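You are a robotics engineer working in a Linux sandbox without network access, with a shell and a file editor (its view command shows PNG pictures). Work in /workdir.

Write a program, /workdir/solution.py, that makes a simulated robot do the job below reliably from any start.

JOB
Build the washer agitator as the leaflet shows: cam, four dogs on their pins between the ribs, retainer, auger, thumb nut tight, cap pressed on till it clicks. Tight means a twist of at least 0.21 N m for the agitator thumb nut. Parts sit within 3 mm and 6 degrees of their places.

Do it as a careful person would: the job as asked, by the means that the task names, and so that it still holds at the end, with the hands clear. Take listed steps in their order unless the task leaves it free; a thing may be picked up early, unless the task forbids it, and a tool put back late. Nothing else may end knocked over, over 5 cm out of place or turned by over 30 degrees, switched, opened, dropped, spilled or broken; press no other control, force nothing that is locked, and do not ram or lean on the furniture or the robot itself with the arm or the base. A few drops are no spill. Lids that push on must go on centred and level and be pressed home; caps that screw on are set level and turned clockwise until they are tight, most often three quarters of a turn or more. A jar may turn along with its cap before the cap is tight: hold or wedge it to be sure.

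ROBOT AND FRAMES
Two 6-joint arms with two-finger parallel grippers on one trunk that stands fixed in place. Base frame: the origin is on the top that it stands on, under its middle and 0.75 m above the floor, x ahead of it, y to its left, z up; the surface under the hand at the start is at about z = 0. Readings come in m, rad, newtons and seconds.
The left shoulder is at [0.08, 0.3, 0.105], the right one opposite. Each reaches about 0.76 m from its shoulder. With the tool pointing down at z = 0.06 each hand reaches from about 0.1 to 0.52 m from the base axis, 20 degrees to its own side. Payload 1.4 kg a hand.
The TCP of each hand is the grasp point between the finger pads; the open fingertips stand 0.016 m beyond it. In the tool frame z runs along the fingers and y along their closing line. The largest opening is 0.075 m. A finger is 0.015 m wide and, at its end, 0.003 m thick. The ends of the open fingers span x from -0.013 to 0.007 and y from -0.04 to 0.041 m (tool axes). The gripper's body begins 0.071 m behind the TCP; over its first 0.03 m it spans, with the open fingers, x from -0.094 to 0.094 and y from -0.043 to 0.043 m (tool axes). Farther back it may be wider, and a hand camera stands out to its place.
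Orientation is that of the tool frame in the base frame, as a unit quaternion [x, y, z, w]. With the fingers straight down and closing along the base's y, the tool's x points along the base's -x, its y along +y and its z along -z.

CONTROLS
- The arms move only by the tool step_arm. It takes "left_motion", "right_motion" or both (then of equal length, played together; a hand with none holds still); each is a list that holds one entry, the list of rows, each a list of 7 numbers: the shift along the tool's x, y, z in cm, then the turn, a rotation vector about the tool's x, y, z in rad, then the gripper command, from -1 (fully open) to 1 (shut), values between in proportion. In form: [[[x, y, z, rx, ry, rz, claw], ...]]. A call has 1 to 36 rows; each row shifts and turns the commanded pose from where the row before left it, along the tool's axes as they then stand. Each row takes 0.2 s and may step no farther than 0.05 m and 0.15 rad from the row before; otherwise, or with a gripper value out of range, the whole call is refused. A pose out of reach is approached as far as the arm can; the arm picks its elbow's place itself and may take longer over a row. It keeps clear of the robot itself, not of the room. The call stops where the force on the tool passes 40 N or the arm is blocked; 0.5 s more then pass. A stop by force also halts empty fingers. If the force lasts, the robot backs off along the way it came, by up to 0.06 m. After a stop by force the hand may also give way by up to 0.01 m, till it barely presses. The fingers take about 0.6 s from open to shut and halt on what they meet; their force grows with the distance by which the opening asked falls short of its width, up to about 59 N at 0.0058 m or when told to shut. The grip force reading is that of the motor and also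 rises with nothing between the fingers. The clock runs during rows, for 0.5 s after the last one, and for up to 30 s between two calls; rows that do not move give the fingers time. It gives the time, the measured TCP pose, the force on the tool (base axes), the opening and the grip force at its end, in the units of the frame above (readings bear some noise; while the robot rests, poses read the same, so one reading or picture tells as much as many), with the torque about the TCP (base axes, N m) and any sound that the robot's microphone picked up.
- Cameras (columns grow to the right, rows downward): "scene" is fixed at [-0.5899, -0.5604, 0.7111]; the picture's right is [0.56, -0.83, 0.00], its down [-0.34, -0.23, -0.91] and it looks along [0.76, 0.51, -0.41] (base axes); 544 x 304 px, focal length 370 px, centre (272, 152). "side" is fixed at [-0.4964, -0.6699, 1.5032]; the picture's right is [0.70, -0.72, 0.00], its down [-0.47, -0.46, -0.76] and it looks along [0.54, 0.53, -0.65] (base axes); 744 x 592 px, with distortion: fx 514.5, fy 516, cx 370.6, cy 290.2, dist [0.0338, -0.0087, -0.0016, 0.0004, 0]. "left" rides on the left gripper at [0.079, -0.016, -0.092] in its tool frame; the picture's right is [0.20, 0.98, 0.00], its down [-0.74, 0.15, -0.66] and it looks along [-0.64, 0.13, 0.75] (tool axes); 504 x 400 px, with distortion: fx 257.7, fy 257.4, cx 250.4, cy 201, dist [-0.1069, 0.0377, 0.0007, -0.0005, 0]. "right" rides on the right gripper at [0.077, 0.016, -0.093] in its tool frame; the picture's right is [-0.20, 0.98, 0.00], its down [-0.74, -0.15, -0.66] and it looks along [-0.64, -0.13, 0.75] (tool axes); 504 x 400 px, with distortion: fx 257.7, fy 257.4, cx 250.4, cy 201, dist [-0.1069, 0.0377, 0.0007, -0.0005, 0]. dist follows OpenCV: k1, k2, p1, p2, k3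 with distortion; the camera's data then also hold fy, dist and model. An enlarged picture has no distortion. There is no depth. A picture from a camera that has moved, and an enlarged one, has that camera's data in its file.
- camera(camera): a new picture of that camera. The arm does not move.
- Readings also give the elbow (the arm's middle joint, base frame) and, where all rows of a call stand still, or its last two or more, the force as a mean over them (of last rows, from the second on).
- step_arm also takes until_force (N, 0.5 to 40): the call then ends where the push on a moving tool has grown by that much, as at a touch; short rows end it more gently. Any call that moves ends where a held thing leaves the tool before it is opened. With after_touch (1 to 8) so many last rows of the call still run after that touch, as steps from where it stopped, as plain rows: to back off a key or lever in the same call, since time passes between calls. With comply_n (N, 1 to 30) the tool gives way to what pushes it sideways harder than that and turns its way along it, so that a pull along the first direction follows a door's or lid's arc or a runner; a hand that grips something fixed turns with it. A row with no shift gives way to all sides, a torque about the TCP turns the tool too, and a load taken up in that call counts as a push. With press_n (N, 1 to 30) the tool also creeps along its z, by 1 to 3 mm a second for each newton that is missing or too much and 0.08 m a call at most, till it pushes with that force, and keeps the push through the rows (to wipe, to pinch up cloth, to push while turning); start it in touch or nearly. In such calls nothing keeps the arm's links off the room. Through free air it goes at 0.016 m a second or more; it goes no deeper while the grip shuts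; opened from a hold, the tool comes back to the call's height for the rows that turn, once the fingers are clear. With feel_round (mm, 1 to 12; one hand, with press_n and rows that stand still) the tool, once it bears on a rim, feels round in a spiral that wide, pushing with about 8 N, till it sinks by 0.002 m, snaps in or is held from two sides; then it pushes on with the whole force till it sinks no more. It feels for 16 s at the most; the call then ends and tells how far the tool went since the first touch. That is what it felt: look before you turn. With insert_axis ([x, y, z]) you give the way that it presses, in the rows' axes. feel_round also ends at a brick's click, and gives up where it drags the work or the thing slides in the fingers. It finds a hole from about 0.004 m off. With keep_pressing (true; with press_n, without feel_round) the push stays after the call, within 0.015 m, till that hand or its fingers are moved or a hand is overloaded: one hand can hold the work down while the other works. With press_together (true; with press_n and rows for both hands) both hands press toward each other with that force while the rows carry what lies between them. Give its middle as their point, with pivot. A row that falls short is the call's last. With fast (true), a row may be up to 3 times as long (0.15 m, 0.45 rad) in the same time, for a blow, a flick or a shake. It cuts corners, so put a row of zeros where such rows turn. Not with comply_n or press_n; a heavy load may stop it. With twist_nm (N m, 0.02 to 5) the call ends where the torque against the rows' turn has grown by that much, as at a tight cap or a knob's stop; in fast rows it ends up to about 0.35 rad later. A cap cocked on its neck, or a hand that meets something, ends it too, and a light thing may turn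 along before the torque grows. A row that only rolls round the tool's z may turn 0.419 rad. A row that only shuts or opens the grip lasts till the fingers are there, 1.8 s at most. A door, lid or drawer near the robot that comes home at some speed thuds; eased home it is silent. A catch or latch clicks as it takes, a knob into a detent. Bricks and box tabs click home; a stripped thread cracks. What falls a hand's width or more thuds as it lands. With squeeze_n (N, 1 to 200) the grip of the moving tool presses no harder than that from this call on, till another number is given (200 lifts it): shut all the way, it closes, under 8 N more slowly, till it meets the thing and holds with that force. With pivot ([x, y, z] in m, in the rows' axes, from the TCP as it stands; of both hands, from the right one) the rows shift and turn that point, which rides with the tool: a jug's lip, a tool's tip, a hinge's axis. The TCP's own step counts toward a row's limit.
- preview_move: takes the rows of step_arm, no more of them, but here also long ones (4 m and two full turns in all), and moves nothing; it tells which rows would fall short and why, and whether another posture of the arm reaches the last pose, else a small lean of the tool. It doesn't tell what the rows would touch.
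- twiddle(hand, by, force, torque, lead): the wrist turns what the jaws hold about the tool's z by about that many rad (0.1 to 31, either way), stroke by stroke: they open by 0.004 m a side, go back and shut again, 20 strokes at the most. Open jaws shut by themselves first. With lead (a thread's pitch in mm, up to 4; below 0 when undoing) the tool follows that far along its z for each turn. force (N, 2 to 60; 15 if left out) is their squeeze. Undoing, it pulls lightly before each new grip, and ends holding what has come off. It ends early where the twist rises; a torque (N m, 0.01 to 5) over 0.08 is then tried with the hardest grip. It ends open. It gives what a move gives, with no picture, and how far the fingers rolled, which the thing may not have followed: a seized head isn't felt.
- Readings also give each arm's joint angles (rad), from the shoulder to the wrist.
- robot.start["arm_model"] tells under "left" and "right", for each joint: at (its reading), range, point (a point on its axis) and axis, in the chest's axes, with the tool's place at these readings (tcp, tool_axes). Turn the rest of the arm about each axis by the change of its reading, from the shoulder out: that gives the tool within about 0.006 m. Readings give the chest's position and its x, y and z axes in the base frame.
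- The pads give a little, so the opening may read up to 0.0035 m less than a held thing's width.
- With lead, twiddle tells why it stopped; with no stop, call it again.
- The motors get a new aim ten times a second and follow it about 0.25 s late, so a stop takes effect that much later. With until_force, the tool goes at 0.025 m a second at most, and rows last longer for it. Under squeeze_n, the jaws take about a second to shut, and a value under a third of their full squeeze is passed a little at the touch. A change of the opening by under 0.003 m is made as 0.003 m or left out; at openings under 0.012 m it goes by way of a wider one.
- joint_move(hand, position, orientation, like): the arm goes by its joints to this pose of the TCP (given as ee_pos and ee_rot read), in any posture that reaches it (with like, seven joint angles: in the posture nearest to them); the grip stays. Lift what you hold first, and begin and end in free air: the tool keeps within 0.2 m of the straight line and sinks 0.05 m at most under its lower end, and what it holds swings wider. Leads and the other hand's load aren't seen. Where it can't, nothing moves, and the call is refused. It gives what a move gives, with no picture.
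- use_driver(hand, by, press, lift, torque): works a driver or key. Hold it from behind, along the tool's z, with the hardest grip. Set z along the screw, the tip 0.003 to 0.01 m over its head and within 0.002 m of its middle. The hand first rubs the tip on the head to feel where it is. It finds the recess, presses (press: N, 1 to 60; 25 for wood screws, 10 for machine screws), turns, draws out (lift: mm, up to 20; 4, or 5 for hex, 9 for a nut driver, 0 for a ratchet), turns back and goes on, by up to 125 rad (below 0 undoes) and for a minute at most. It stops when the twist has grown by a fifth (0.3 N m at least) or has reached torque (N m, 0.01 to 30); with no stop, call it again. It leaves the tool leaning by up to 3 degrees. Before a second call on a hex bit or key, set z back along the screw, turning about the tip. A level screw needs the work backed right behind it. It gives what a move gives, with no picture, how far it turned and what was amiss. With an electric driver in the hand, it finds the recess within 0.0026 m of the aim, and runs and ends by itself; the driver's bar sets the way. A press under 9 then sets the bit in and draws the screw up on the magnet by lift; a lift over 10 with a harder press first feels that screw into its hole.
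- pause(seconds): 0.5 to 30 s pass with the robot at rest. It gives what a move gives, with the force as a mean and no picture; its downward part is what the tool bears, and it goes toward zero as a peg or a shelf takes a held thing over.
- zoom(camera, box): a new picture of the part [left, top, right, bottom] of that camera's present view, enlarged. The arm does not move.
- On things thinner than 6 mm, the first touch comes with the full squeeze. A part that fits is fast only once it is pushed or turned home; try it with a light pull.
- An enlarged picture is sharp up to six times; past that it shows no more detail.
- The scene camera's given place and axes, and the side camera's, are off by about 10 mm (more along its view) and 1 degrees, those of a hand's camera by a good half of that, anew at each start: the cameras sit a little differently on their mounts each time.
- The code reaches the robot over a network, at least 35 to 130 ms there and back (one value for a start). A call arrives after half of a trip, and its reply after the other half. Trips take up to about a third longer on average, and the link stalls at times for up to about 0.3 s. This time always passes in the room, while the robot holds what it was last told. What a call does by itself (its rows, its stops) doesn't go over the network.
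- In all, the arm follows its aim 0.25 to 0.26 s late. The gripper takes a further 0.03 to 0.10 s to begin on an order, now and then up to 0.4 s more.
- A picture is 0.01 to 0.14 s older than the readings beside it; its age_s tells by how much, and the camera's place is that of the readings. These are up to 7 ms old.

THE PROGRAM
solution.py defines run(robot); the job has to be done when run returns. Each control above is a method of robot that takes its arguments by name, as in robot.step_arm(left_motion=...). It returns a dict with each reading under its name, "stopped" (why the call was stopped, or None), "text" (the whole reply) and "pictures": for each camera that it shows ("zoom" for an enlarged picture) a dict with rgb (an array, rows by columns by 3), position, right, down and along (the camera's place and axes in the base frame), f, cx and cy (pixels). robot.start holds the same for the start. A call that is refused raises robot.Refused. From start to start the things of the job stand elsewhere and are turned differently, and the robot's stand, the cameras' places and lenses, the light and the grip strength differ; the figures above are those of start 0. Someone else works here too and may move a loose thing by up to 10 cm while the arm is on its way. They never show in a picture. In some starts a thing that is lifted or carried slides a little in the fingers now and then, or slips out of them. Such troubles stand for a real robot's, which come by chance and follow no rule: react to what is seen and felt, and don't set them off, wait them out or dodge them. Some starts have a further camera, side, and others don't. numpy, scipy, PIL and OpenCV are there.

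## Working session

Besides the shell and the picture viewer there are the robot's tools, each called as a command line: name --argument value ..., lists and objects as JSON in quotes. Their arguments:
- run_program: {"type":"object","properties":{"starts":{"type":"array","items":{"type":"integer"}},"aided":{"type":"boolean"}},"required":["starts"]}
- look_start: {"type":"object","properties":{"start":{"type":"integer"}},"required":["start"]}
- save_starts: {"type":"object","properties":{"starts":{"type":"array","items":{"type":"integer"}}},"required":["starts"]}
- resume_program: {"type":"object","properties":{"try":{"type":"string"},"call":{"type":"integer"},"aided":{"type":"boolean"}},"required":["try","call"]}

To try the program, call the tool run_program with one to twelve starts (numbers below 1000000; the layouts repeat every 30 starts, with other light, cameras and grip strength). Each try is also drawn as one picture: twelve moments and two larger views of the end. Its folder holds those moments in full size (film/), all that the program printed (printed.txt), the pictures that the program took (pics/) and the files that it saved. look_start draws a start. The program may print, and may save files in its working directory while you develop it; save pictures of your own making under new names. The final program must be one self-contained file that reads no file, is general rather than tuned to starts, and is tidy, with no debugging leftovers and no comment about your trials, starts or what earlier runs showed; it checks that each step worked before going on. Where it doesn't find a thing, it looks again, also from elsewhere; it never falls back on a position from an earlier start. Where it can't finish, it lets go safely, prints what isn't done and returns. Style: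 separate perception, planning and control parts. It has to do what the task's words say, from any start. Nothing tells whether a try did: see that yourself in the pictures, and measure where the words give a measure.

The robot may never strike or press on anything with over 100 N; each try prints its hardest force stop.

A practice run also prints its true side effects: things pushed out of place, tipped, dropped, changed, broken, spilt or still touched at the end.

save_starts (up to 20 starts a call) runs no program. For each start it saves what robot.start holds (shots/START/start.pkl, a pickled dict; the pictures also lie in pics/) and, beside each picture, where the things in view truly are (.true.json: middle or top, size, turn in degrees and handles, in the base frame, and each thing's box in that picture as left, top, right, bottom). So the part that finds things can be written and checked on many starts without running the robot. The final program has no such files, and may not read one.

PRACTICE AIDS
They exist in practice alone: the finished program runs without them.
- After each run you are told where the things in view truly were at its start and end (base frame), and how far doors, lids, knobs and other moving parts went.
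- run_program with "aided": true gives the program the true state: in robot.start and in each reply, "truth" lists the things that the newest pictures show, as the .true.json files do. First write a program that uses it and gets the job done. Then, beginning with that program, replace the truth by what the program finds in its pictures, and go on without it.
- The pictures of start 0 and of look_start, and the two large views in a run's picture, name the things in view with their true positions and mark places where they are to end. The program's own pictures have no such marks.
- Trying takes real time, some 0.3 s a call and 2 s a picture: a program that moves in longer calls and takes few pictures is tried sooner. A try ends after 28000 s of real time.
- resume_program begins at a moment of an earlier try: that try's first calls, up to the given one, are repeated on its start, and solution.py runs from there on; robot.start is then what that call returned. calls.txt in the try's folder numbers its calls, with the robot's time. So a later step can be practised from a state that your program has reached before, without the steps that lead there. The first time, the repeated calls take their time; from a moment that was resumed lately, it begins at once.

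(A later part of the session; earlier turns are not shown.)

run_program --starts '[110,111,112,113,114,115,116,117,118,119,120,121]'

```text
start 110: the program ran to its end; ended at 1006 s after 699 calls; force stops 0; side effects: none; picture: runs/039_start110/film.png
truly, at the start (base frame, m): agitator base middle [0.252, -0.163, 0.076], turned 97.0 degrees; agitator cam middle [0.304, 0.258, 0.026], turned -92.0 degrees; agitator dog middle [0.402, 0.274, 0.015], turned -2.0 degrees; agitator dog middle [0.416, 0.222, 0.015], turned -10.0 degrees; agitator dog middle [0.397, 0.17, 0.015], turned -2.0 degrees; agitator dog middle [0.395, 0.118, 0.015], turned -2.0 degrees; dog retainer middle [0.316, 0.138, 0.017], turned -11.0 degrees; agitator auger middle [0.345, -0.452, 0.05], turned -109.0 degrees; agitator thumb nut middle [0.291, -0.552, 0.016], turned -25.0 degrees; agitator cap middle [0.35, -0.572, 0.024], turned -109.0 degrees; auger parts board middle [0.332, -0.49, 0.006], turned -109.0 degrees; dog parts board middle [0.346, 0.199, 0.006], turned -92.0 degrees; dish sponge middle [0.57, 0.156, 0.016]; spray bottle trigger middle [0.549, -0.415, 0.225], turned to -0.0 degrees (shut 0.0, open 20.0); spray bottle middle [0.585, -0.415, 0.135], turned 0.0 degrees; carrot top middle [0.605, -0.554, 0.012], turned -161.0 degrees
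truly, at the end (base frame, m): agitator base middle [0.252, -0.163, 0.076], turned 97.0 degrees; agitator cam middle [0.252, -0.163, 0.09], turned 134.0 degrees; agitator dog middle [0.227, -0.145, 0.085], turned -152.0 degrees; agitator dog middle [0.234, -0.189, 0.085], turned -62.0 degrees; agitator dog middle [0.27, -0.137, 0.085], turned 119.0 degrees; agitator dog middle [0.277, -0.181, 0.085], turned 29.0 degrees; dog retainer middle [0.252, -0.162, 0.102], turned -67.0 degrees; agitator auger middle [0.252, -0.163, 0.1], turned -51.0 degrees; agitator thumb nut middle [0.252, -0.163, 0.15], turned 35.0 degrees; agitator cap middle [0.252, -0.163, 0.15], turned -54.0 degrees; auger parts board middle [0.332, -0.49, 0.006], turned -109.0 degrees; dog parts board middle [0.346, 0.199, 0.006], turned -92.0 degrees; spray bottle trigger middle [0.549, -0.415, 0.225], turned to -0.0 degrees (shut 0.0, open 20.0); spray bottle middle [0.585, -0.415, 0.135], turned 0.0 degrees; dish sponge middle [0.57, 0.156, 0.016]; washing machine agitator leaflet middle [0.606, -0.145, 0.133], turned -90.0 degrees
truly, parts that move: spray bottle trigger turns from 0 (shut) to 20 (open) degrees: -0 at the start, -0 to -0 on the way, -0 at the end
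The agitator is built.

start 111: the program ran to its end; ended at 1463 s after 978 calls; force stops 0; side effects: none; picture: runs/039_start111/film.png
truly, at the start (base frame, m): agitator base middle [0.321, -0.104, 0.076], turned -89.0 degrees; agitator cam middle [0.267, 0.357, 0.026], turned -92.0 degrees; agitator dog middle [0.365, 0.373, 0.015], turned -2.0 degrees; agitator dog middle [0.363, 0.321, 0.015], turned -2.0 degrees; agitator dog middle [0.374, 0.259, 0.015], turned 134.0 degrees; agitator dog middle [0.367, 0.216, 0.015], turned -174.0 degrees; dog retainer middle [0.263, 0.241, 0.017], turned -92.0 degrees; agitator auger middle [0.304, -0.333, 0.05], turned -76.0 degrees; agitator thumb nut middle [0.292, -0.471, 0.016], turned -76.0 degrees; agitator cap middle [0.374, -0.431, 0.024], turned -76.0 degrees; dog parts board middle [0.309, 0.297, 0.006], turned -92.0 degrees; auger parts board middle [0.314, -0.372, 0.006], turned -76.0 degrees; spray bottle trigger middle [0.588, -0.323, 0.225], turned to -0.0 degrees (shut 0.0, open 20.0); dish sponge middle [0.595, 0.313, 0.016]; spray bottle middle [0.618, -0.343, 0.135], turned -34.0 degrees; carrot top middle [0.563, -0.504, 0.012], turned -179.0 degrees
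truly, at the end (base frame, m): agitator base middle [0.321, -0.104, 0.076], turned -89.0 degrees; agitator cam middle [0.321, -0.103, 0.09], turned -107.0 degrees; agitator dog middle [0.29, -0.1, 0.085], turned -123.0 degrees; agitator dog middle [0.323, -0.072, 0.085], turned 148.0 degrees; agitator dog middle [0.353, -0.106, 0.085], turned 54.0 degrees; agitator dog middle [0.317, -0.135, 0.085], turned -36.0 degrees; dog retainer middle [0.321, -0.104, 0.102], turned 135.0 degrees; agitator auger middle [0.321, -0.103, 0.1], turned -106.0 degrees; agitator thumb nut middle [0.321, -0.104, 0.15], turned -73.0 degrees; agitator cap middle [0.321, -0.103, 0.15], turned -49.0 degrees; auger parts board middle [0.314, -0.372, 0.006], turned -76.0 degrees; dog parts board middle [0.309, 0.297, 0.006], turned -92.0 degrees; spray bottle trigger middle [0.588, -0.323, 0.225], turned to -0.0 degrees (shut 0.0, open 20.0); spray bottle middle [0.618, -0.343, 0.135], turned -34.0 degrees; carrot top middle [0.563, -0.504, 0.012], turned -179.0 degrees; celery stub middle [0.544, -0.542, 0.012], turned -59.0 degrees
truly, parts that move: spray bottle trigger turns from 0 (shut) to 20 (open) degrees: -0 at the start, -0 to -0 on the way, -0 at the end; pizza box left side turns from 90 (shut) to 0 (open) degrees: 0 at the start, 0 to 0 on the way, 0 at the end; pizza box left front ear turns from 90 (shut) to 0 (open) degrees: -0 at the start, -0 to -0 on the way, -0 at the end; pizza box left back ear turns from 90 (shut) to 0 (open) degrees: 0 at the start, 0 to 0 on the way, 0 at the end
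Trying to fit the cam: the cam is not where it was.
Trying to fit the cam: the right arm was stopped: stopped in row 1 (right hand): the held thing left the tool; the commanded pose is now the measured one.
Trying to fit dog 1: the dog is not where it was.
Trying to fit dog 2: the dog is not where it was.
Trying to fit dog 3: the dog is not where it was.
Trying to fit the retainer: the retainer is not where it was.
Trying to fit the retainer: no grasp suits the retainer.
The agitator is built.

start 112: the program ran to its end; ended at 971 s after 695 calls; force stops 0; side effects: none; picture: runs/039_start112/film.png
truly, at the start (base frame, m): agitator base middle [0.217, -0.117, 0.076], turned -95.0 degrees; agitator cam middle [0.295, 0.248, 0.026], turned -83.0 degrees; agitator dog middle [0.385, 0.271, 0.015], turned 30.0 degrees; agitator dog middle [0.377, 0.223, 0.015], turned 9.0 degrees; agitator dog middle [0.385, 0.172, 0.015], turned 9.0 degrees; agitator dog middle [0.399, 0.113, 0.015], turned -64.0 degrees; dog retainer middle [0.305, 0.129, 0.017], turned 20.0 degrees; agitator auger middle [0.293, -0.466, 0.05], turned -71.0 degrees; agitator thumb nut middle [0.278, -0.574, 0.016], turned 130.0 degrees; agitator cap middle [0.371, -0.557, 0.024], turned -71.0 degrees; dog parts board middle [0.329, 0.19, 0.006], turned -81.0 degrees; dish sponge middle [0.56, 0.195, 0.016]; spray bottle middle [0.597, -0.427, 0.135], turned 21.0 degrees; spray bottle trigger middle [0.563, -0.441, 0.225], turned to -0.0 degrees (shut 0.0, open 20.0); auger parts board middle [0.306, -0.504, 0.006], turned -71.0 degrees; washing machine agitator leaflet middle [0.58, -0.105, 0.133], turned -91.0 degrees
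truly, at the end (base frame, m): agitator base middle [0.217, -0.117, 0.076], turned -95.0 degrees; agitator cam middle [0.217, -0.117, 0.09], turned -23.0 degrees; agitator dog middle [0.248, -0.124, 0.085], turned 52.0 degrees; agitator dog middle [0.212, -0.148, 0.085], turned -38.0 degrees; agitator dog middle [0.223, -0.086, 0.085], turned 140.0 degrees; agitator dog middle [0.187, -0.111, 0.085], turned -127.0 degrees; dog retainer middle [0.217, -0.117, 0.102], turned 58.0 degrees; agitator auger middle [0.217, -0.117, 0.1], turned -35.0 degrees; agitator thumb nut middle [0.217, -0.117, 0.15], turned -119.0 degrees; agitator cap middle [0.217, -0.117, 0.15], turned -22.0 degrees; auger parts board middle [0.306, -0.504, 0.006], turned -71.0 degrees; dog parts board middle [0.329, 0.19, 0.006], turned -81.0 degrees; spray bottle trigger middle [0.563, -0.441, 0.225], turned to -0.0 degrees (shut 0.0, open 20.0); spray bottle middle [0.597, -0.427, 0.135], turned 21.0 degrees; dish sponge middle [0.56, 0.195, 0.016]; washing machine agitator leaflet middle [0.58, -0.105, 0.133], turned -91.0 degrees
truly, parts that move: spray bottle trigger turns from 0 (shut) to 20 (open) degrees: -0 at the start, -0 to -0 on the way, -0 at the end; pizza box left lid wing turns from 90 (shut) to 0 (open) degrees: 0 at the start, 0 to 0 on the way, 0 at the end; pizza box left back ear turns from 90 (shut) to 0 (open) degrees: 0 at the start, 0 to 0 on the way, 0 at the end
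The agitator is built.

start 113: the program ran to its end; ended at 1005 s after 724 calls; force stops 0; side effects: none; picture: runs/039_start113/film.png
truly, at the start (base frame, m): agitator base middle [0.255, -0.151, 0.076], turned 154.0 degrees; agitator cam middle [0.306, 0.259, 0.026], turned -103.0 degrees; agitator dog middle [0.394, 0.273, 0.015], turned 1.0 degrees; agitator dog middle [0.394, 0.221, 0.015], turned 1.0 degrees; agitator dog middle [0.395, 0.169, 0.015], turned 1.0 degrees; agitator dog middle [0.396, 0.117, 0.015], turned 1.0 degrees; dog retainer middle [0.299, 0.136, 0.017], turned -89.0 degrees; agitator auger middle [0.261, -0.454, 0.05], turned -64.0 degrees; agitator thumb nut middle [0.271, -0.576, 0.016], turned -64.0 degrees; agitator cap middle [0.35, -0.536, 0.024], turned -64.0 degrees; dog parts board middle [0.342, 0.195, 0.006], turned -89.0 degrees; dish sponge middle [0.601, 0.191, 0.016]; washing machine agitator leaflet middle [0.573, -0.109, 0.133], turned -93.0 degrees; spray bottle trigger middle [0.596, -0.416, 0.225], turned to -0.0 degrees (shut 0.0, open 20.0); auger parts board middle [0.278, -0.49, 0.006], turned -64.0 degrees; spray bottle middle [0.63, -0.43, 0.135], turned -23.0 degrees
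truly, at the end (base frame, m): agitator base middle [0.254, -0.151, 0.076], turned 154.0 degrees; agitator cam middle [0.254, -0.151, 0.09], turned 84.0 degrees; agitator dog middle [0.25, -0.12, 0.085], turned 159.0 degrees; agitator dog middle [0.285, -0.148, 0.085], turned 68.0 degrees; agitator dog middle [0.223, -0.154, 0.085], turned -112.0 degrees; agitator dog middle [0.257, -0.182, 0.085], turned -21.0 degrees; dog retainer middle [0.254, -0.151, 0.102], turned -106.0 degrees; agitator auger middle [0.254, -0.15, 0.1], turned -40.0 degrees; agitator thumb nut middle [0.254, -0.151, 0.15], turned 34.0 degrees; agitator cap middle [0.254, -0.15, 0.15], turned -16.0 degrees; auger parts board middle [0.278, -0.49, 0.006], turned -64.0 degrees; dog parts board middle [0.342, 0.195, 0.006], turned -89.0 degrees; spray bottle trigger middle [0.596, -0.416, 0.225], turned to -0.0 degrees (shut 0.0, open 20.0); spray bottle middle [0.63, -0.43, 0.135], turned -23.0 degrees; washing machine agitator leaflet middle [0.573, -0.109, 0.133], turned -93.0 degrees; dish sponge middle [0.601, 0.191, 0.016]
truly, parts that move: spray bottle trigger turns from 0 (shut) to 20 (open) degrees: -0 at the start, -0 to -0 on the way, -0 at the end
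The agitator is built.

start 114: the program ran to its end; ended at 1074 s after 763 calls; force stops 0; side effects: none; picture: runs/039_start114/film.png
truly, at the start (base frame, m): agitator base middle [0.247, -0.118, 0.076], turned -170.0 degrees; agitator cam middle [0.276, 0.24, 0.026], turned -90.0 degrees; agitator dog middle [0.373, 0.273, 0.015], turned 0.0 degrees; agitator dog middle [0.373, 0.221, 0.015], turned 0.0 degrees; agitator dog middle [0.376, 0.182, 0.015], turned 140.0 degrees; agitator dog middle [0.373, 0.117, 0.015], turned 0.0 degrees; dog retainer middle [0.276, 0.137, 0.017], turned -90.0 degrees; agitator auger middle [0.321, -0.416, 0.05], turned -75.0 degrees; agitator thumb nut middle [0.308, -0.537, 0.016], turned -75.0 degrees; agitator cap middle [0.387, -0.525, 0.024], turned 56.0 degrees; auger parts board middle [0.331, -0.455, 0.006], turned -75.0 degrees; dog parts board middle [0.32, 0.195, 0.006], turned -90.0 degrees; dish sponge middle [0.572, 0.178, 0.016]; spray bottle middle [0.558, -0.413, 0.135], turned 2.0 degrees; celery stub middle [0.57, -0.609, 0.012], turned -55.0 degrees; carrot top middle [0.587, -0.57, 0.012], turned -175.0 degrees
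truly, at the end (base frame, m): agitator base middle [0.247, -0.117, 0.076], turned -170.0 degrees; agitator cam middle [0.246, -0.118, 0.09], turned -2.0 degrees; agitator dog middle [0.241, -0.087, 0.085], turned 163.0 degrees; agitator dog middle [0.277, -0.112, 0.085], turned 72.0 degrees; agitator dog middle [0.216, -0.123, 0.085], turned -108.0 degrees; agitator dog middle [0.252, -0.149, 0.085], turned -17.0 degrees; dog retainer middle [0.246, -0.118, 0.102], turned -119.0 degrees; agitator auger middle [0.246, -0.117, 0.1], turned -95.0 degrees; agitator thumb nut middle [0.247, -0.117, 0.15], turned 19.0 degrees; agitator cap middle [0.246, -0.117, 0.15], turned 99.0 degrees; auger parts board middle [0.331, -0.455, 0.006], turned -75.0 degrees; spray bottle trigger middle [0.522, -0.414, 0.225], turned to -0.0 degrees (shut 0.0, open 20.0); dog parts board middle [0.32, 0.195, 0.006], turned -90.0 degrees; spray bottle middle [0.558, -0.413, 0.135], turned 2.0 degrees; dish sponge middle [0.572, 0.178, 0.016]; washing machine agitator leaflet middle [0.59, -0.142, 0.133], turned -93.0 degrees
truly, parts that move: spray bottle trigger turns from 0 (shut) to 20 (open) degrees: -0 at the start, -0 to -0 on the way, -0 at the end; pizza box left lid wing turns from 90 (shut) to 0 (open) degrees: 0 at the start, 0 to 0 on the way, 0 at the end; pizza box left back ear turns from 90 (shut) to 0 (open) degrees: 0 at the start, 0 to 0 on the way, 0 at the end; pizza box left side turns from 90 (shut) to 0 (open) degrees: 0 at the start, 0 to 0 on the way, 0 at the end; pizza box back wall turns from 90 (shut) to 0 (open) degrees: -0 at the start, -0 to -0 on the way, -0 at the end; pizza box lid turns from 90 (shut) to 0 (open) degrees: 0 at the start, 0 to 0 on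 the way, 0 at the end
The agitator is built.

start 115: the program ran to its end; ended at 1166 s after 810 calls; force stops 0; side effects: none; picture: runs/039_start115/film.png
truly, at the start (base frame, m): agitator base middle [0.238, -0.105, 0.076], turned 71.0 degrees; agitator cam middle [0.272, 0.264, 0.026], turned -96.0 degrees; agitator dog middle [0.37, 0.275, 0.015], turned -6.0 degrees; agitator dog middle [0.365, 0.223, 0.015], turned -6.0 degrees; agitator dog middle [0.341, 0.162, 0.015], turned 128.0 degrees; dog retainer middle [0.26, 0.149, 0.017], turned -96.0 degrees; agitator auger middle [0.269, -0.416, 0.05], turned -61.0 degrees; agitator thumb nut middle [0.317, -0.537, 0.016], turned -168.0 degrees; agitator cap middle [0.361, -0.493, 0.024], turned -61.0 degrees; auger parts board middle [0.288, -0.451, 0.006], turned -61.0 degrees; dog parts board middle [0.31, 0.202, 0.006], turned -96.0 degrees; dish sponge middle [0.59, 0.163, 0.016]; spray bottle trigger middle [0.566, -0.467, 0.225], turned to -0.0 degrees (shut 0.0, open 20.0); spray bottle middle [0.594, -0.443, 0.135], turned 40.0 degrees; dirty mug middle [0.285, -0.292, -0.197], turned 40.0 degrees; celery stub middle [0.578, -0.636, 0.012], turned -54.0 degrees
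truly, at the end (base frame, m): agitator base middle [0.238, -0.105, 0.076], turned 71.0 degrees; agitator cam middle [0.238, -0.104, 0.09], turned 11.0 degrees; agitator dog middle [0.226, -0.075, 0.085], turned 175.0 degrees; agitator dog middle [0.267, -0.092, 0.085], turned 85.0 degrees; agitator dog middle [0.209, -0.116, 0.085], turned -98.0 degrees; agitator dog middle [0.25, -0.133, 0.085], turned -3.0 degrees; dog retainer middle [0.238, -0.104, 0.102], turned -112.0 degrees; agitator auger middle [0.238, -0.104, 0.1], turned 129.0 degrees; agitator cap middle [0.238, -0.104, 0.15], turned 6.0 degrees; auger parts board middle [0.288, -0.451, 0.006], turned -61.0 degrees; dog parts board middle [0.31, 0.202, 0.006], turned -96.0 degrees; spray bottle trigger middle [0.566, -0.467, 0.225], turned to -0.0 degrees (shut 0.0, open 20.0); spray bottle middle [0.594, -0.443, 0.135], turned 40.0 degrees; washing machine agitator leaflet middle [0.575, -0.142, 0.133], turned -94.0 degrees; dirty mug middle [0.285, -0.292, -0.197], turned 40.0 degrees; dish sponge middle [0.59, 0.163, 0.016]
truly, parts that move: spray bottle trigger turns from 0 (shut) to 20 (open) degrees: -0 at the start, -0 to -0 on the way, -0 at the end; pizza box left back ear turns from 90 (shut) to 0 (open) degrees: 0 at the start, 0 to 0 on the way, 0 at the end; pizza box left side turns from 90 (shut) to 0 (open) degrees: 0 at the start, 0 to 0 on the way, 0 at the end; pizza box left lid wing turns from 90 (shut) to 0 (open) degrees: 0 at the start, 0 to 0 on the way, 0 at the end; pizza box back wall turns from 90 (shut) to 0 (open) degrees: -0 at the start, -0 to -0 on the way, -0 at the end
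Trying to fit dog 2: the dog is not where it was.
Trying to fit dog 2: the dog is not where it was.
The agitator is built.

start 116: the program ran to its end; ended at 1070 s after 733 calls; force stops 0; side effects: none; picture: runs/039_start116/film.png
truly, at the start (base frame, m): agitator base middle [0.228, -0.132, 0.076], turned -92.0 degrees; agitator cam middle [0.267, 0.262, 0.026], turned -40.0 degrees; agitator dog middle [0.373, 0.273, 0.015], turned 0.0 degrees; agitator dog middle [0.373, 0.221, 0.015], turned 0.0 degrees; agitator dog middle [0.375, 0.182, 0.015], turned -127.0 degrees; agitator dog middle [0.373, 0.117, 0.015], turned 0.0 degrees; dog retainer middle [0.276, 0.137, 0.017], turned -90.0 degrees; agitator auger middle [0.317, -0.423, 0.05], turned -92.0 degrees; agitator thumb nut middle [0.27, -0.536, 0.016], turned -92.0 degrees; agitator cap middle [0.358, -0.536, 0.024], turned -92.0 degrees; dog parts board middle [0.32, 0.195, 0.006], turned -90.0 degrees; spray bottle trigger middle [0.511, -0.42, 0.225], turned to -0.0 degrees (shut 0.0, open 20.0); spray bottle middle [0.548, -0.42, 0.135], turned 1.0 degrees; dish sponge middle [0.567, 0.216, 0.016]; auger parts board middle [0.316, -0.463, 0.006], turned -92.0 degrees; washing machine agitator leaflet middle [0.562, -0.104, 0.133], turned -84.0 degrees
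truly, at the end (base frame, m): agitator base middle [0.228, -0.131, 0.076], turned -92.0 degrees; agitator cam middle [0.228, -0.131, 0.09], turned -13.0 degrees; agitator dog middle [0.228, -0.1, 0.085], turned 151.0 degrees; agitator dog middle [0.259, -0.133, 0.085], turned 59.0 degrees; agitator dog middle [0.226, -0.163, 0.085], turned -30.0 degrees; dog retainer middle [0.228, -0.131, 0.102], turned -121.0 degrees; agitator auger middle [0.228, -0.131, 0.1], turned 14.0 degrees; agitator thumb nut middle [0.228, -0.131, 0.15], turned 14.0 degrees; agitator cap middle [0.228, -0.131, 0.15], turned -33.0 degrees; auger parts board middle [0.316, -0.463, 0.006], turned -92.0 degrees; spray bottle trigger middle [0.511, -0.42, 0.225], turned to -0.0 degrees (shut 0.0, open 20.0); dog parts board middle [0.32, 0.195, 0.006], turned -90.0 degrees; spray bottle middle [0.548, -0.42, 0.135], turned 1.0 degrees; dish sponge middle [0.567, 0.216, 0.016]; washing machine agitator leaflet middle [0.562, -0.104, 0.133], turned -84.0 degrees; carrot top middle [0.563, -0.605, 0.012], turned -158.0 degrees
truly, parts that move: spray bottle trigger turns from 0 (shut) to 20 (open) degrees: -0 at the start, -0 to -0 on the way, -0 at the end
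Trying to fit the cam: the cam is not where it was.
The agitator is built.

start 117: the program ran to its end; ended at 1085 s after 728 calls; force stops 0; side effects: none; picture: runs/039_start117/film.png
truly, at the start (base frame, m): agitator base middle [0.324, -0.204, 0.076], turned -88.0 degrees; agitator cam middle [0.276, 0.253, 0.026], turned -90.0 degrees; agitator dog middle [0.373, 0.273, 0.015], turned 0.0 degrees; agitator dog middle [0.373, 0.221, 0.015], turned 0.0 degrees; agitator dog middle [0.359, 0.186, 0.015], turned -136.0 degrees; agitator dog middle [0.373, 0.117, 0.015], turned 0.0 degrees; dog retainer middle [0.276, 0.137, 0.017], turned -90.0 degrees; agitator auger middle [0.358, -0.442, 0.05], turned -90.0 degrees; agitator thumb nut middle [0.315, -0.556, 0.016], turned -90.0 degrees; agitator cap middle [0.423, -0.566, 0.024], turned 172.0 degrees; dog parts board middle [0.32, 0.195, 0.006], turned -90.0 degrees; auger parts board middle [0.359, -0.482, 0.006], turned -90.0 degrees; dish sponge middle [0.614, 0.171, 0.016]; carrot top middle [0.568, -0.587, 0.012], turned -136.0 degrees; spray bottle trigger middle [0.585, -0.424, 0.225], turned to -0.0 degrees (shut 0.0, open 20.0); celery stub middle [0.579, -0.627, 0.012], turned -16.0 degrees
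truly, at the end (base frame, m): agitator base middle [0.324, -0.204, 0.076], turned -88.0 degrees; agitator cam middle [0.324, -0.204, 0.09], turned -90.0 degrees; agitator dog middle [0.318, -0.174, 0.085], turned 165.0 degrees; agitator dog middle [0.355, -0.198, 0.085], turned 75.0 degrees; agitator dog middle [0.294, -0.211, 0.085], turned -105.0 degrees; agitator dog middle [0.332, -0.235, 0.085], turned -15.0 degrees; dog retainer middle [0.325, -0.205, 0.102], turned -120.0 degrees; agitator auger middle [0.324, -0.203, 0.1], turned -58.0 degrees; agitator thumb nut middle [0.324, -0.204, 0.15], turned -9.0 degrees; agitator cap middle [0.324, -0.203, 0.15], turned -161.0 degrees; auger parts board middle [0.359, -0.482, 0.006], turned -90.0 degrees; dog parts board middle [0.32, 0.195, 0.006], turned -90.0 degrees; spray bottle trigger middle [0.585, -0.424, 0.225], turned to -0.0 degrees (shut 0.0, open 20.0); spray bottle middle [0.622, -0.422, 0.135], turned 3.0 degrees; washing machine agitator leaflet middle [0.578, -0.109, 0.133], turned -85.0 degrees; carrot top middle [0.568, -0.587, 0.012], turned -136.0 degrees
truly, parts that move: spray bottle trigger turns from 0 (shut) to 20 (open) degrees: -0 at the start, -0 to -0 on the way, -0 at the end
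The agitator is built.

start 118: the program ran to its end; ended at 1035 s after 742 calls; force stops 0; side effects: none; picture: runs/039_start118/film.png
truly, at the start (base frame, m): agitator base middle [0.243, -0.138, 0.076], turned 70.0 degrees; agitator cam middle [0.268, 0.252, 0.026], turned -90.0 degrees; agitator dog middle [0.364, 0.272, 0.015], turned 0.0 degrees; agitator dog middle [0.364, 0.22, 0.015], turned 0.0 degrees; agitator dog middle [0.364, 0.168, 0.015], turned 0.0 degrees; agitator dog middle [0.365, 0.116, 0.015], turned 0.0 degrees; dog retainer middle [0.268, 0.136, 0.017], turned -90.0 degrees; agitator auger middle [0.297, -0.451, 0.05], turned -64.0 degrees; agitator thumb nut middle [0.308, -0.573, 0.016], turned -64.0 degrees; agitator cap middle [0.386, -0.532, 0.024], turned -64.0 degrees; auger parts board middle [0.315, -0.487, 0.006], turned -64.0 degrees; dog parts board middle [0.312, 0.194, 0.006], turned -90.0 degrees; dish sponge middle [0.586, 0.205, 0.016]; carrot top middle [0.549, -0.622, 0.012], turned -144.0 degrees; spray bottle middle [0.591, -0.424, 0.135], turned 7.0 degrees; celery stub middle [0.554, -0.664, 0.012], turned -24.0 degrees
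truly, at the end (base frame, m): agitator base middle [0.243, -0.138, 0.076], turned 70.0 degrees; agitator cam middle [0.243, -0.138, 0.09], turned -4.0 degrees; agitator dog middle [0.239, -0.107, 0.085], turned 161.0 degrees; agitator dog middle [0.274, -0.134, 0.085], turned 71.0 degrees; agitator dog middle [0.212, -0.142, 0.085], turned -109.0 degrees; agitator dog middle [0.248, -0.169, 0.085], turned -19.0 degrees; dog retainer middle [0.243, -0.137, 0.102], turned -116.0 degrees; agitator auger middle [0.243, -0.138, 0.1], turned 100.0 degrees; agitator thumb nut middle [0.243, -0.138, 0.15], turned 29.0 degrees; agitator cap middle [0.243, -0.138, 0.15], turned -22.0 degrees; auger parts board middle [0.315, -0.487, 0.006], turned -64.0 degrees; dog parts board middle [0.312, 0.194, 0.006], turned -90.0 degrees; spray bottle middle [0.591, -0.424, 0.135], turned 7.0 degrees; dish sponge middle [0.586, 0.205, 0.016]; washing machine agitator leaflet middle [0.56, -0.097, 0.133], turned -84.0 degrees; carrot top middle [0.549, -0.622, 0.012], turned -144.0 degrees
truly, parts that move: spray bottle trigger turns from 0 (shut) to 20 (open) degrees: -0 at the start, -0 to -0 on the way, -0 at the end
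The agitator is built.

start 119: the program ran to its end; ended at 1050 s after 731 calls; force stops 0; side effects: none; picture: runs/039_start119/film.png
truly, at the start (base frame, m): agitator base middle [0.243, -0.116, 0.076], turned 179.0 degrees; agitator cam middle [0.29, 0.245, 0.026], turned -85.0 degrees; agitator dog middle [0.385, 0.272, 0.015], turned 5.0 degrees; agitator dog middle [0.389, 0.221, 0.015], turned 5.0 degrees; agitator dog middle [0.386, 0.175, 0.015], turned -19.0 degrees; agitator dog middle [0.402, 0.136, 0.015], turned -51.0 degrees; dog retainer middle [0.3, 0.129, 0.017], turned -85.0 degrees; agitator auger middle [0.344, -0.407, 0.05], turned -86.0 degrees; agitator thumb nut middle [0.307, -0.523, 0.016], turned -86.0 degrees; agitator cap middle [0.395, -0.516, 0.024], turned -86.0 degrees; auger parts board middle [0.346, -0.446, 0.006], turned -86.0 degrees; dog parts board middle [0.339, 0.19, 0.006], turned -85.0 degrees; dish sponge middle [0.583, 0.216, 0.016]; spray bottle trigger middle [0.517, -0.459, 0.225], turned to -0.0 degrees (shut 0.0, open 20.0); spray bottle middle [0.552, -0.451, 0.135], turned 13.0 degrees; carrot top middle [0.55, -0.586, 0.012], turned -159.0 degrees
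truly, at the end (base frame, m): agitator base middle [0.243, -0.115, 0.076], turned 179.0 degrees; agitator cam middle [0.244, -0.115, 0.09], turned 134.0 degrees; agitator dog middle [0.218, -0.098, 0.085], turned -152.0 degrees; agitator dog middle [0.226, -0.141, 0.085], turned -60.0 degrees; agitator dog middle [0.261, -0.089, 0.085], turned 119.0 degrees; agitator dog middle [0.269, -0.133, 0.085], turned 29.0 degrees; dog retainer middle [0.244, -0.115, 0.102], turned -75.0 degrees; agitator auger middle [0.243, -0.115, 0.1], turned -62.0 degrees; agitator cap middle [0.243, -0.115, 0.15], turned -62.0 degrees; auger parts board middle [0.346, -0.447, 0.006], turned -86.0 degrees; spray bottle trigger middle [0.517, -0.459, 0.225], turned to -0.0 degrees (shut 0.0, open 20.0); dog parts board middle [0.339, 0.19, 0.006], turned -85.0 degrees; spray bottle middle [0.552, -0.451, 0.135], turned 13.0 degrees; washing machine agitator leaflet middle [0.583, -0.18, 0.133], turned -88.0 degrees; dish sponge middle [0.583, 0.216, 0.016]; carrot top middle [0.55, -0.586, 0.012], turned -159.0 degrees
truly, parts that move: spray bottle trigger turns from 0 (shut) to 20 (open) degrees: -0 at the start, -0 to -0 on the way, -0 at the end
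Trying to set the cap on: the right arm was stopped: stopped in row 7 (right hand): the held thing left the tool; the commanded pose is now the measured one.
The agitator is built.

start 120: the program ran to its end; ended at 1108 s after 762 calls; force stops 0; side effects: none; picture: runs/039_start120/film.png
truly, at the start (base frame, m): agitator base middle [0.231, -0.101, 0.076], turned 102.0 degrees; agitator cam middle [0.269, 0.341, 0.026], turned -83.0 degrees; agitator dog middle [0.362, 0.372, 0.015], turned 7.0 degrees; agitator dog middle [0.369, 0.321, 0.015], turned 7.0 degrees; agitator dog middle [0.375, 0.269, 0.015], turned 7.0 degrees; agitator dog middle [0.382, 0.207, 0.015], turned -155.0 degrees; dog retainer middle [0.283, 0.225, 0.017], turned -83.0 degrees; agitator auger middle [0.341, -0.356, 0.05], turned -100.0 degrees; agitator thumb nut middle [0.294, -0.453, 0.016], turned 180.0 degrees; agitator cap middle [0.364, -0.474, 0.024], turned -100.0 degrees; dog parts board middle [0.32, 0.288, 0.006], turned -83.0 degrees; spray bottle middle [0.544, -0.332, 0.135], turned 21.0 degrees; spray bottle trigger middle [0.51, -0.345, 0.225], turned to -0.0 degrees (shut 0.0, open 20.0); auger parts board middle [0.334, -0.395, 0.006], turned -100.0 degrees; dish sponge middle [0.619, 0.249, 0.016]; carrot top middle [0.605, -0.475, 0.012], turned -154.0 degrees
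truly, at the end (base frame, m): agitator base middle [0.231, -0.101, 0.076], turned 102.0 degrees; agitator cam middle [0.232, -0.101, 0.09], turned -94.0 degrees; agitator dog middle [0.263, -0.097, 0.085], turned 71.0 degrees; agitator dog middle [0.236, -0.132, 0.085], turned -20.0 degrees; agitator dog middle [0.228, -0.07, 0.085], turned 160.0 degrees; agitator dog middle [0.201, -0.105, 0.085], turned -109.0 degrees; dog retainer middle [0.232, -0.101, 0.102], turned -156.0 degrees; agitator auger middle [0.232, -0.101, 0.1], turned -94.0 degrees; agitator thumb nut middle [0.231, -0.101, 0.15], turned 171.0 degrees; agitator cap middle [0.232, -0.101, 0.15], turned -59.0 degrees; auger parts board middle [0.334, -0.395, 0.006], turned -100.0 degrees; dog parts board middle [0.32, 0.288, 0.006], turned -83.0 degrees; spray bottle trigger middle [0.51, -0.345, 0.225], turned to -0.0 degrees (shut 0.0, open 20.0); spray bottle middle [0.544, -0.332, 0.135], turned 21.0 degrees; carrot top middle [0.605, -0.475, 0.012], turned -154.0 degrees; dish sponge middle [0.619, 0.249, 0.016]
truly, parts that move: spray bottle trigger turns from 0 (shut) to 20 (open) degrees: -0 at the start, -0 to -0 on the way, -0 at the end
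Trying to set the cap on: the right arm was stopped: stopped in row 5 (right hand): the held thing left the tool; the commanded pose is now the measured one.
The agitator is built.

start 121: the program ran to its end; ended at 1108 s after 747 calls; force stops 0; side effects: none; picture: runs/039_start121/film.png
truly, at the start (base frame, m): agitator base middle [0.256, -0.114, 0.076], turned 99.0 degrees; agitator cam middle [0.276, 0.253, 0.026], turned -90.0 degrees; agitator dog middle [0.373, 0.273, 0.015], turned 0.0 degrees; agitator dog middle [0.373, 0.221, 0.015], turned 0.0 degrees; agitator dog middle [0.384, 0.178, 0.015], turned 173.0 degrees; agitator dog middle [0.394, 0.134, 0.015], turned -172.0 degrees; dog retainer middle [0.276, 0.137, 0.017], turned -90.0 degrees; agitator auger middle [0.285, -0.426, 0.05], turned -63.0 degrees; agitator thumb nut middle [0.285, -0.544, 0.016], turned -41.0 degrees; agitator cap middle [0.387, -0.514, 0.024], turned 141.0 degrees; dog parts board middle [0.32, 0.195, 0.006], turned -90.0 degrees; auger parts board middle [0.303, -0.462, 0.006], turned -63.0 degrees; spray bottle middle [0.606, -0.433, 0.135], turned 21.0 degrees; washing machine agitator leaflet middle [0.589, -0.092, 0.133], turned -93.0 degrees; dish sponge middle [0.646, 0.213, 0.016]; carrot top middle [0.548, -0.555, 0.012], turned -157.0 degrees
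truly, at the end (base frame, m): agitator base middle [0.255, -0.114, 0.076], turned 99.0 degrees; agitator cam middle [0.255, -0.113, 0.09], turned 18.0 degrees; agitator dog middle [0.24, -0.086, 0.085], turned -178.0 degrees; agitator dog middle [0.283, -0.097, 0.085], turned 90.0 degrees; agitator dog middle [0.228, -0.128, 0.085], turned -90.0 degrees; agitator dog middle [0.271, -0.14, 0.085], turned 5.0 degrees; dog retainer middle [0.255, -0.113, 0.102], turned -77.0 degrees; agitator auger middle [0.255, -0.114, 0.1], turned -47.0 degrees; agitator thumb nut middle [0.255, -0.114, 0.15], turned 67.0 degrees; agitator cap middle [0.255, -0.114, 0.15], turned 177.0 degrees; auger parts board middle [0.303, -0.462, 0.006], turned -63.0 degrees; dog parts board middle [0.32, 0.195, 0.006], turned -90.0 degrees; spray bottle middle [0.606, -0.433, 0.135], turned 21.0 degrees; carrot top middle [0.548, -0.555, 0.012], turned -157.0 degrees; celery stub middle [0.544, -0.597, 0.012], turned -37.0 degrees; scrap saucer middle [0.559, -0.579, 0.01], turned -7.0 degrees
truly, parts that move: spray bottle trigger turns from 0 (shut) to 20 (open) degrees: -0 at the start, -0 to -0 on the way, -0 at the end
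The agitator is built.
```

View /workdir/runs/039_start111/film.png

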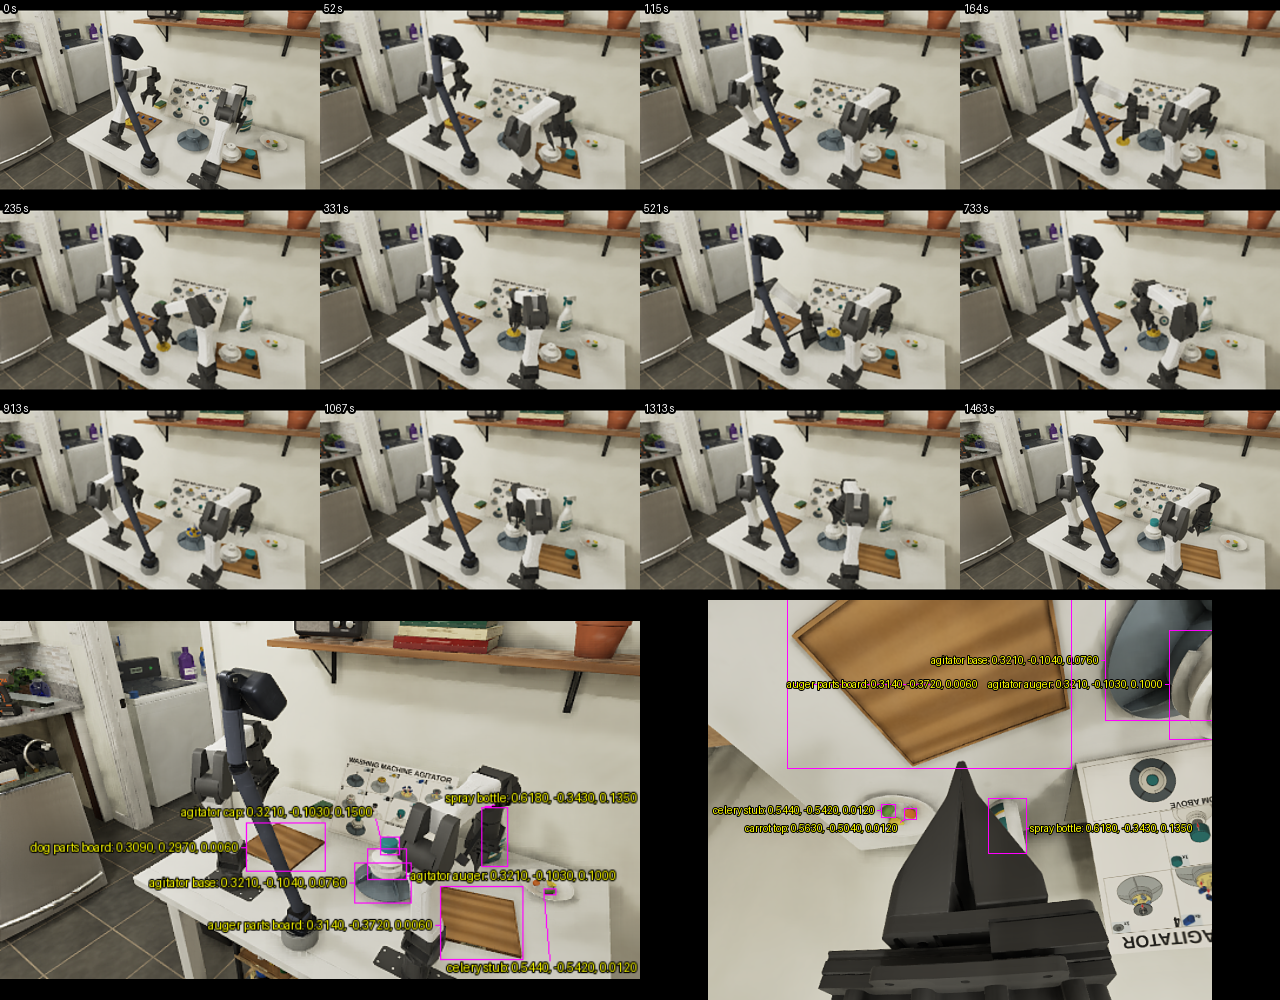

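```bash
cd /workdir; ls runs/039_start111 runs/039_start111/film; ls runs/039_start111/pics | wc -l; ls runs/039_start111/pics | head -8; cat dev/mont.py; head -5 runs/039_start111/calls.txt
```

```text
runs/039_start111:
calls.txt
film
film.png
pics
printed.txt
solution.py

runs/039_start111/film:
00_0s.png
01_52s.png
02_115s.png
03_164s.png
04_235s.png
05_331s.png
06_521s.png
07_733s.png
08_913s.png
09_1067s.png
10_1313s.png
11_1463s.png
406
000_left.json
000_left.png
000_right.json
000_right.png
000_scene.json
000_scene.png
000_side.json
000_side.png
import sys
from PIL import Image, ImageDraw
# usage: mont.py out cols scale files...
out=sys.argv[1]; cols=int(sys.argv[2]); sc=float(sys.argv[3]); fs=sys.argv[4:]
ims=[Image.open(f).convert('RGB') for f in fs]
ims=[i.resize((int(i.width*sc),int(i.height*sc)),Image.LANCZOS) for i in ims]
w=max(i.width for i in ims); h=max(i.height for i in ims)
rows=(len(ims)+cols-1)//cols
M=Image.new('RGB',(w*cols,h*rows))
for k,i in enumerate(ims):
    ImageDraw.Draw(i).text((3,3),'/'.join(fs[k].split('/')[-3:]),fill=(255,0,0))
    M.paste(i,((k%cols)*w,(k//cols)*h))
M.save(out)
1 0.1 s camera
2 0.4 s camera
3 2.6 s step_arm
4 4.8 s step_arm
5 9.2 s step_arm
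```

```bash
cd /workdir; for s in 115 116 119; do echo $s; ls runs/039_start$s/pics/*.png | sed 's/.*\///' | tail -130 | tr '\n' ' ' | sed 's/_zoom.png//g; s/.png//g'; echo; done; grep -c . runs/039_start116/calls.txt; grep -E "zoom|camera" runs/039_start116/calls.txt | wc -l
```

```text
115
077 086 089 100 105 115 117 119 122 123 167 168 173 181 183 193 198 213 215 217 221 222 242 243 248 254 258_left 259 262 270 272 283 287 292 296_left 297 301 314 316 328 332 341 343 345 349 350 370 371 374 379 387 391 398 400 412 416 427 430 434 437 438 454 455 458 463 471 475 485 488 496 500 509 511 513 516 517 532 533 536 545 547 549 552 553 576 577 581 588 592 598 599 626 627 632 641 644 647 650 651 665 670 673 674 687 701 709 717 725 734 742 749 757 766 773 781 789 796 815 816 819 828 830 835 837 838 849 850 853 864 865 
116
068_left 069 072_left 073 076_left 077 079_left 082_left 084_left 085 088_left 091 099 102 111 116 122 126_left 127 132 140 142 144 146 147 190 191 195 203 205 216 220 229 231 233 236 237 253 254 258 267 269 278 283 290 294 296 298 299 322 323 326 331 339 343 350 352 363 367 374 377 379 384 385 403 404 407 413 420 424 432 434 443 448 456 458 460 463 464 481 482 486 495 497 499 501 502 518 519 522 530 532 538 539 571 572 575 581 585 587 590 591 607 611 619 627 634 642 648 655 664 673 679 688 695 702 727 728 731 734 741 743 745 748 749 765 766 769 782 783 
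119
047 050 053 056 060 063_left 064 065 066 068_left 069 070 073_left 077 085 087 099 104 112 115 117 120 121 170 171 176 186 188 200 205 212 214 216 222 223 248 249 254 261 263 273 277 285 287 291 293 294 311 312 317 324 326 337 341 351 354 355 358 359 374 375 378 382 391 395 402 405 417 421 431 433 435 438 439 457 458 462 469 471 473 475 476 491 492 496 507 509 514 515 542 543 546 553 557 559 561 562 577 581 590 597 605 613 621 634 643 650 660 667 673 681 690 711 712 716 724 731 733_right 734 737 744 747 749 751 752 765 766 769 782 783 
733
160
```

```bash
cd /workdir/runs; python3 ../dev/mont.py ../tmp/m039.png 3 0.7 039_start115/pics/815_zoom.png 039_start115/pics/816_zoom.png 039_start115/pics/865_zoom.png 039_start119/pics/711_zoom.png 039_start119/pics/712_zoom.png 039_start119/pics/783_zoom.png 039_start116/pics/481_zoom.png 039_start116/pics/482_zoom.png 039_start116/pics/499_zoom.png
```

```text
(no output)
```

View /workdir/tmp/m039.png

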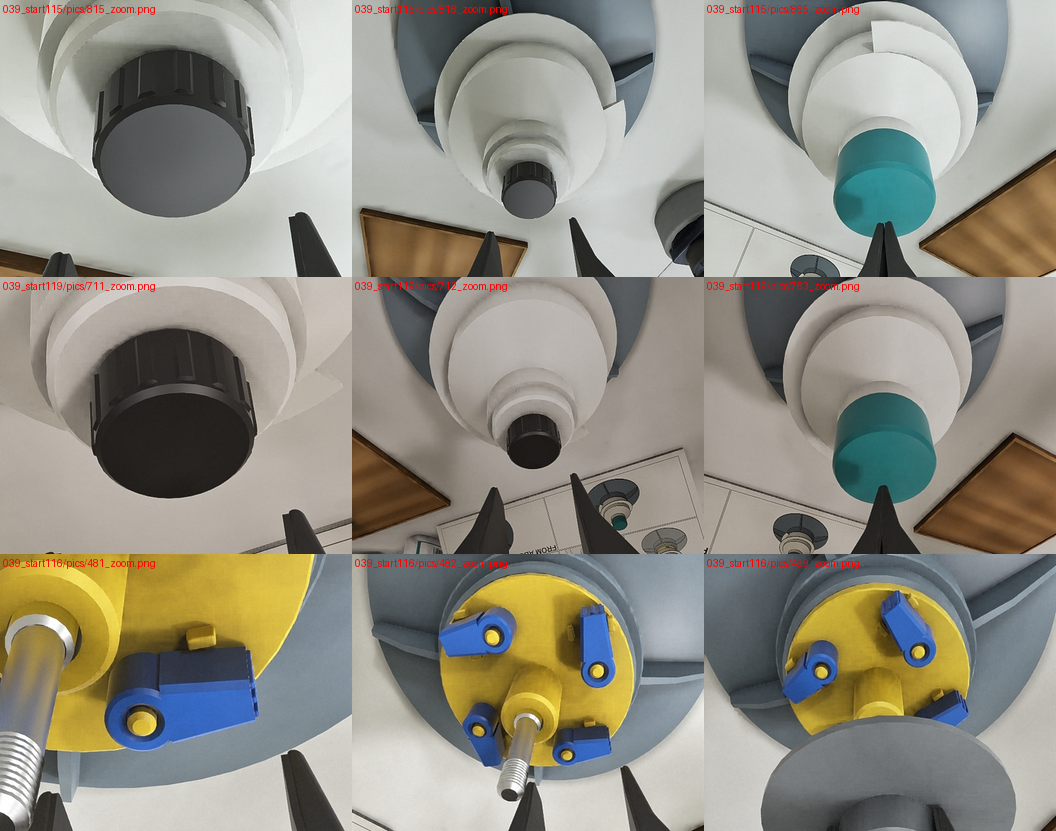

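```bash
cd /workdir/runs/039_start111; ls pics/*.png | sed 's/.*\///' | head -130 | tr '\n' ' ' | sed 's/_zoom.png//g; s/.png//g'; echo; cat pics/100*.json 2>/dev/null | head -30 | tr -d ' \n' | cut -c1-600
```

```text
000_left 000_right 000_scene 000_side 001_left 002_right 007_right 008 009 011 014 017 021 024 026 029_right 030 031 032 036_left 038 039 042 045 047 051 054_left 055 056 059 062_left 063 064 066 069_left 071 072 073 074 075 078_left 079 081_left 085 094 097 1000 1003 1004 1019 1020 1023 1035 1036 120 125 130 134_left 135 140 143 151 159 162_left 163 168 171 180 182 184 186 187 237 238 242 246 258 261 276 281 286 288_right 289 293 301 303 307 310 311 327 328 332 337 344 349 352 359 361 376 380 385 387_right 388 392 399 402 406 408 409 435 436 439 445 453 457 460 470 472 487 492 497 499_right 500 502_right 503 507 515 517 519 521 
{"position":[0.2197,-0.1582,0.2576],"right":[-0.3612,0.93,0.0684],"down":[0.4643,0.1158,0.8781],"along":[0.8087,0.349,-0.4737],"f":372.2,"cx":262.3,"cy":314.2,"age_s":0.084}{"position":[0.2195,-0.1564,0.2346],"right":[-0.3571,0.9319,0.0644],"down":[0.4619,0.1162,0.8793],"along":[0.8119,0.3437,-0.4719],"f":676.9,"cx":239.1,"cy":278.2,"age_s":0.096}{"position":[0.2195,-0.1563,0.2346],"right":[-0.3571,0.9319,0.0644],"down":[0.4619,0.1162,0.8793],"along":[0.8119,0.3437,-0.4719],"f":350.0,"cx":258.1,"cy":296.0,"age_s":0.076}
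```

```bash
cd /workdir/runs/039_start111/pics; python3 /workdir/dev/mont.py /workdir/tmp/m111.png 6 0.42 094_zoom.png 097_zoom.png 120_zoom.png 125_zoom.png 130_zoom.png 134_left.png 135_zoom.png 140_zoom.png 143_zoom.png 151_zoom.png 159_zoom.png 162_left.png 276_zoom.png 281_zoom.png 286_zoom.png 288_right.png 289_zoom.png 293_zoom.png 376_zoom.png 380_zoom.png 385_zoom.png 387_right.png 388_zoom.png 392_zoom.png
```

```text
(no output)
```

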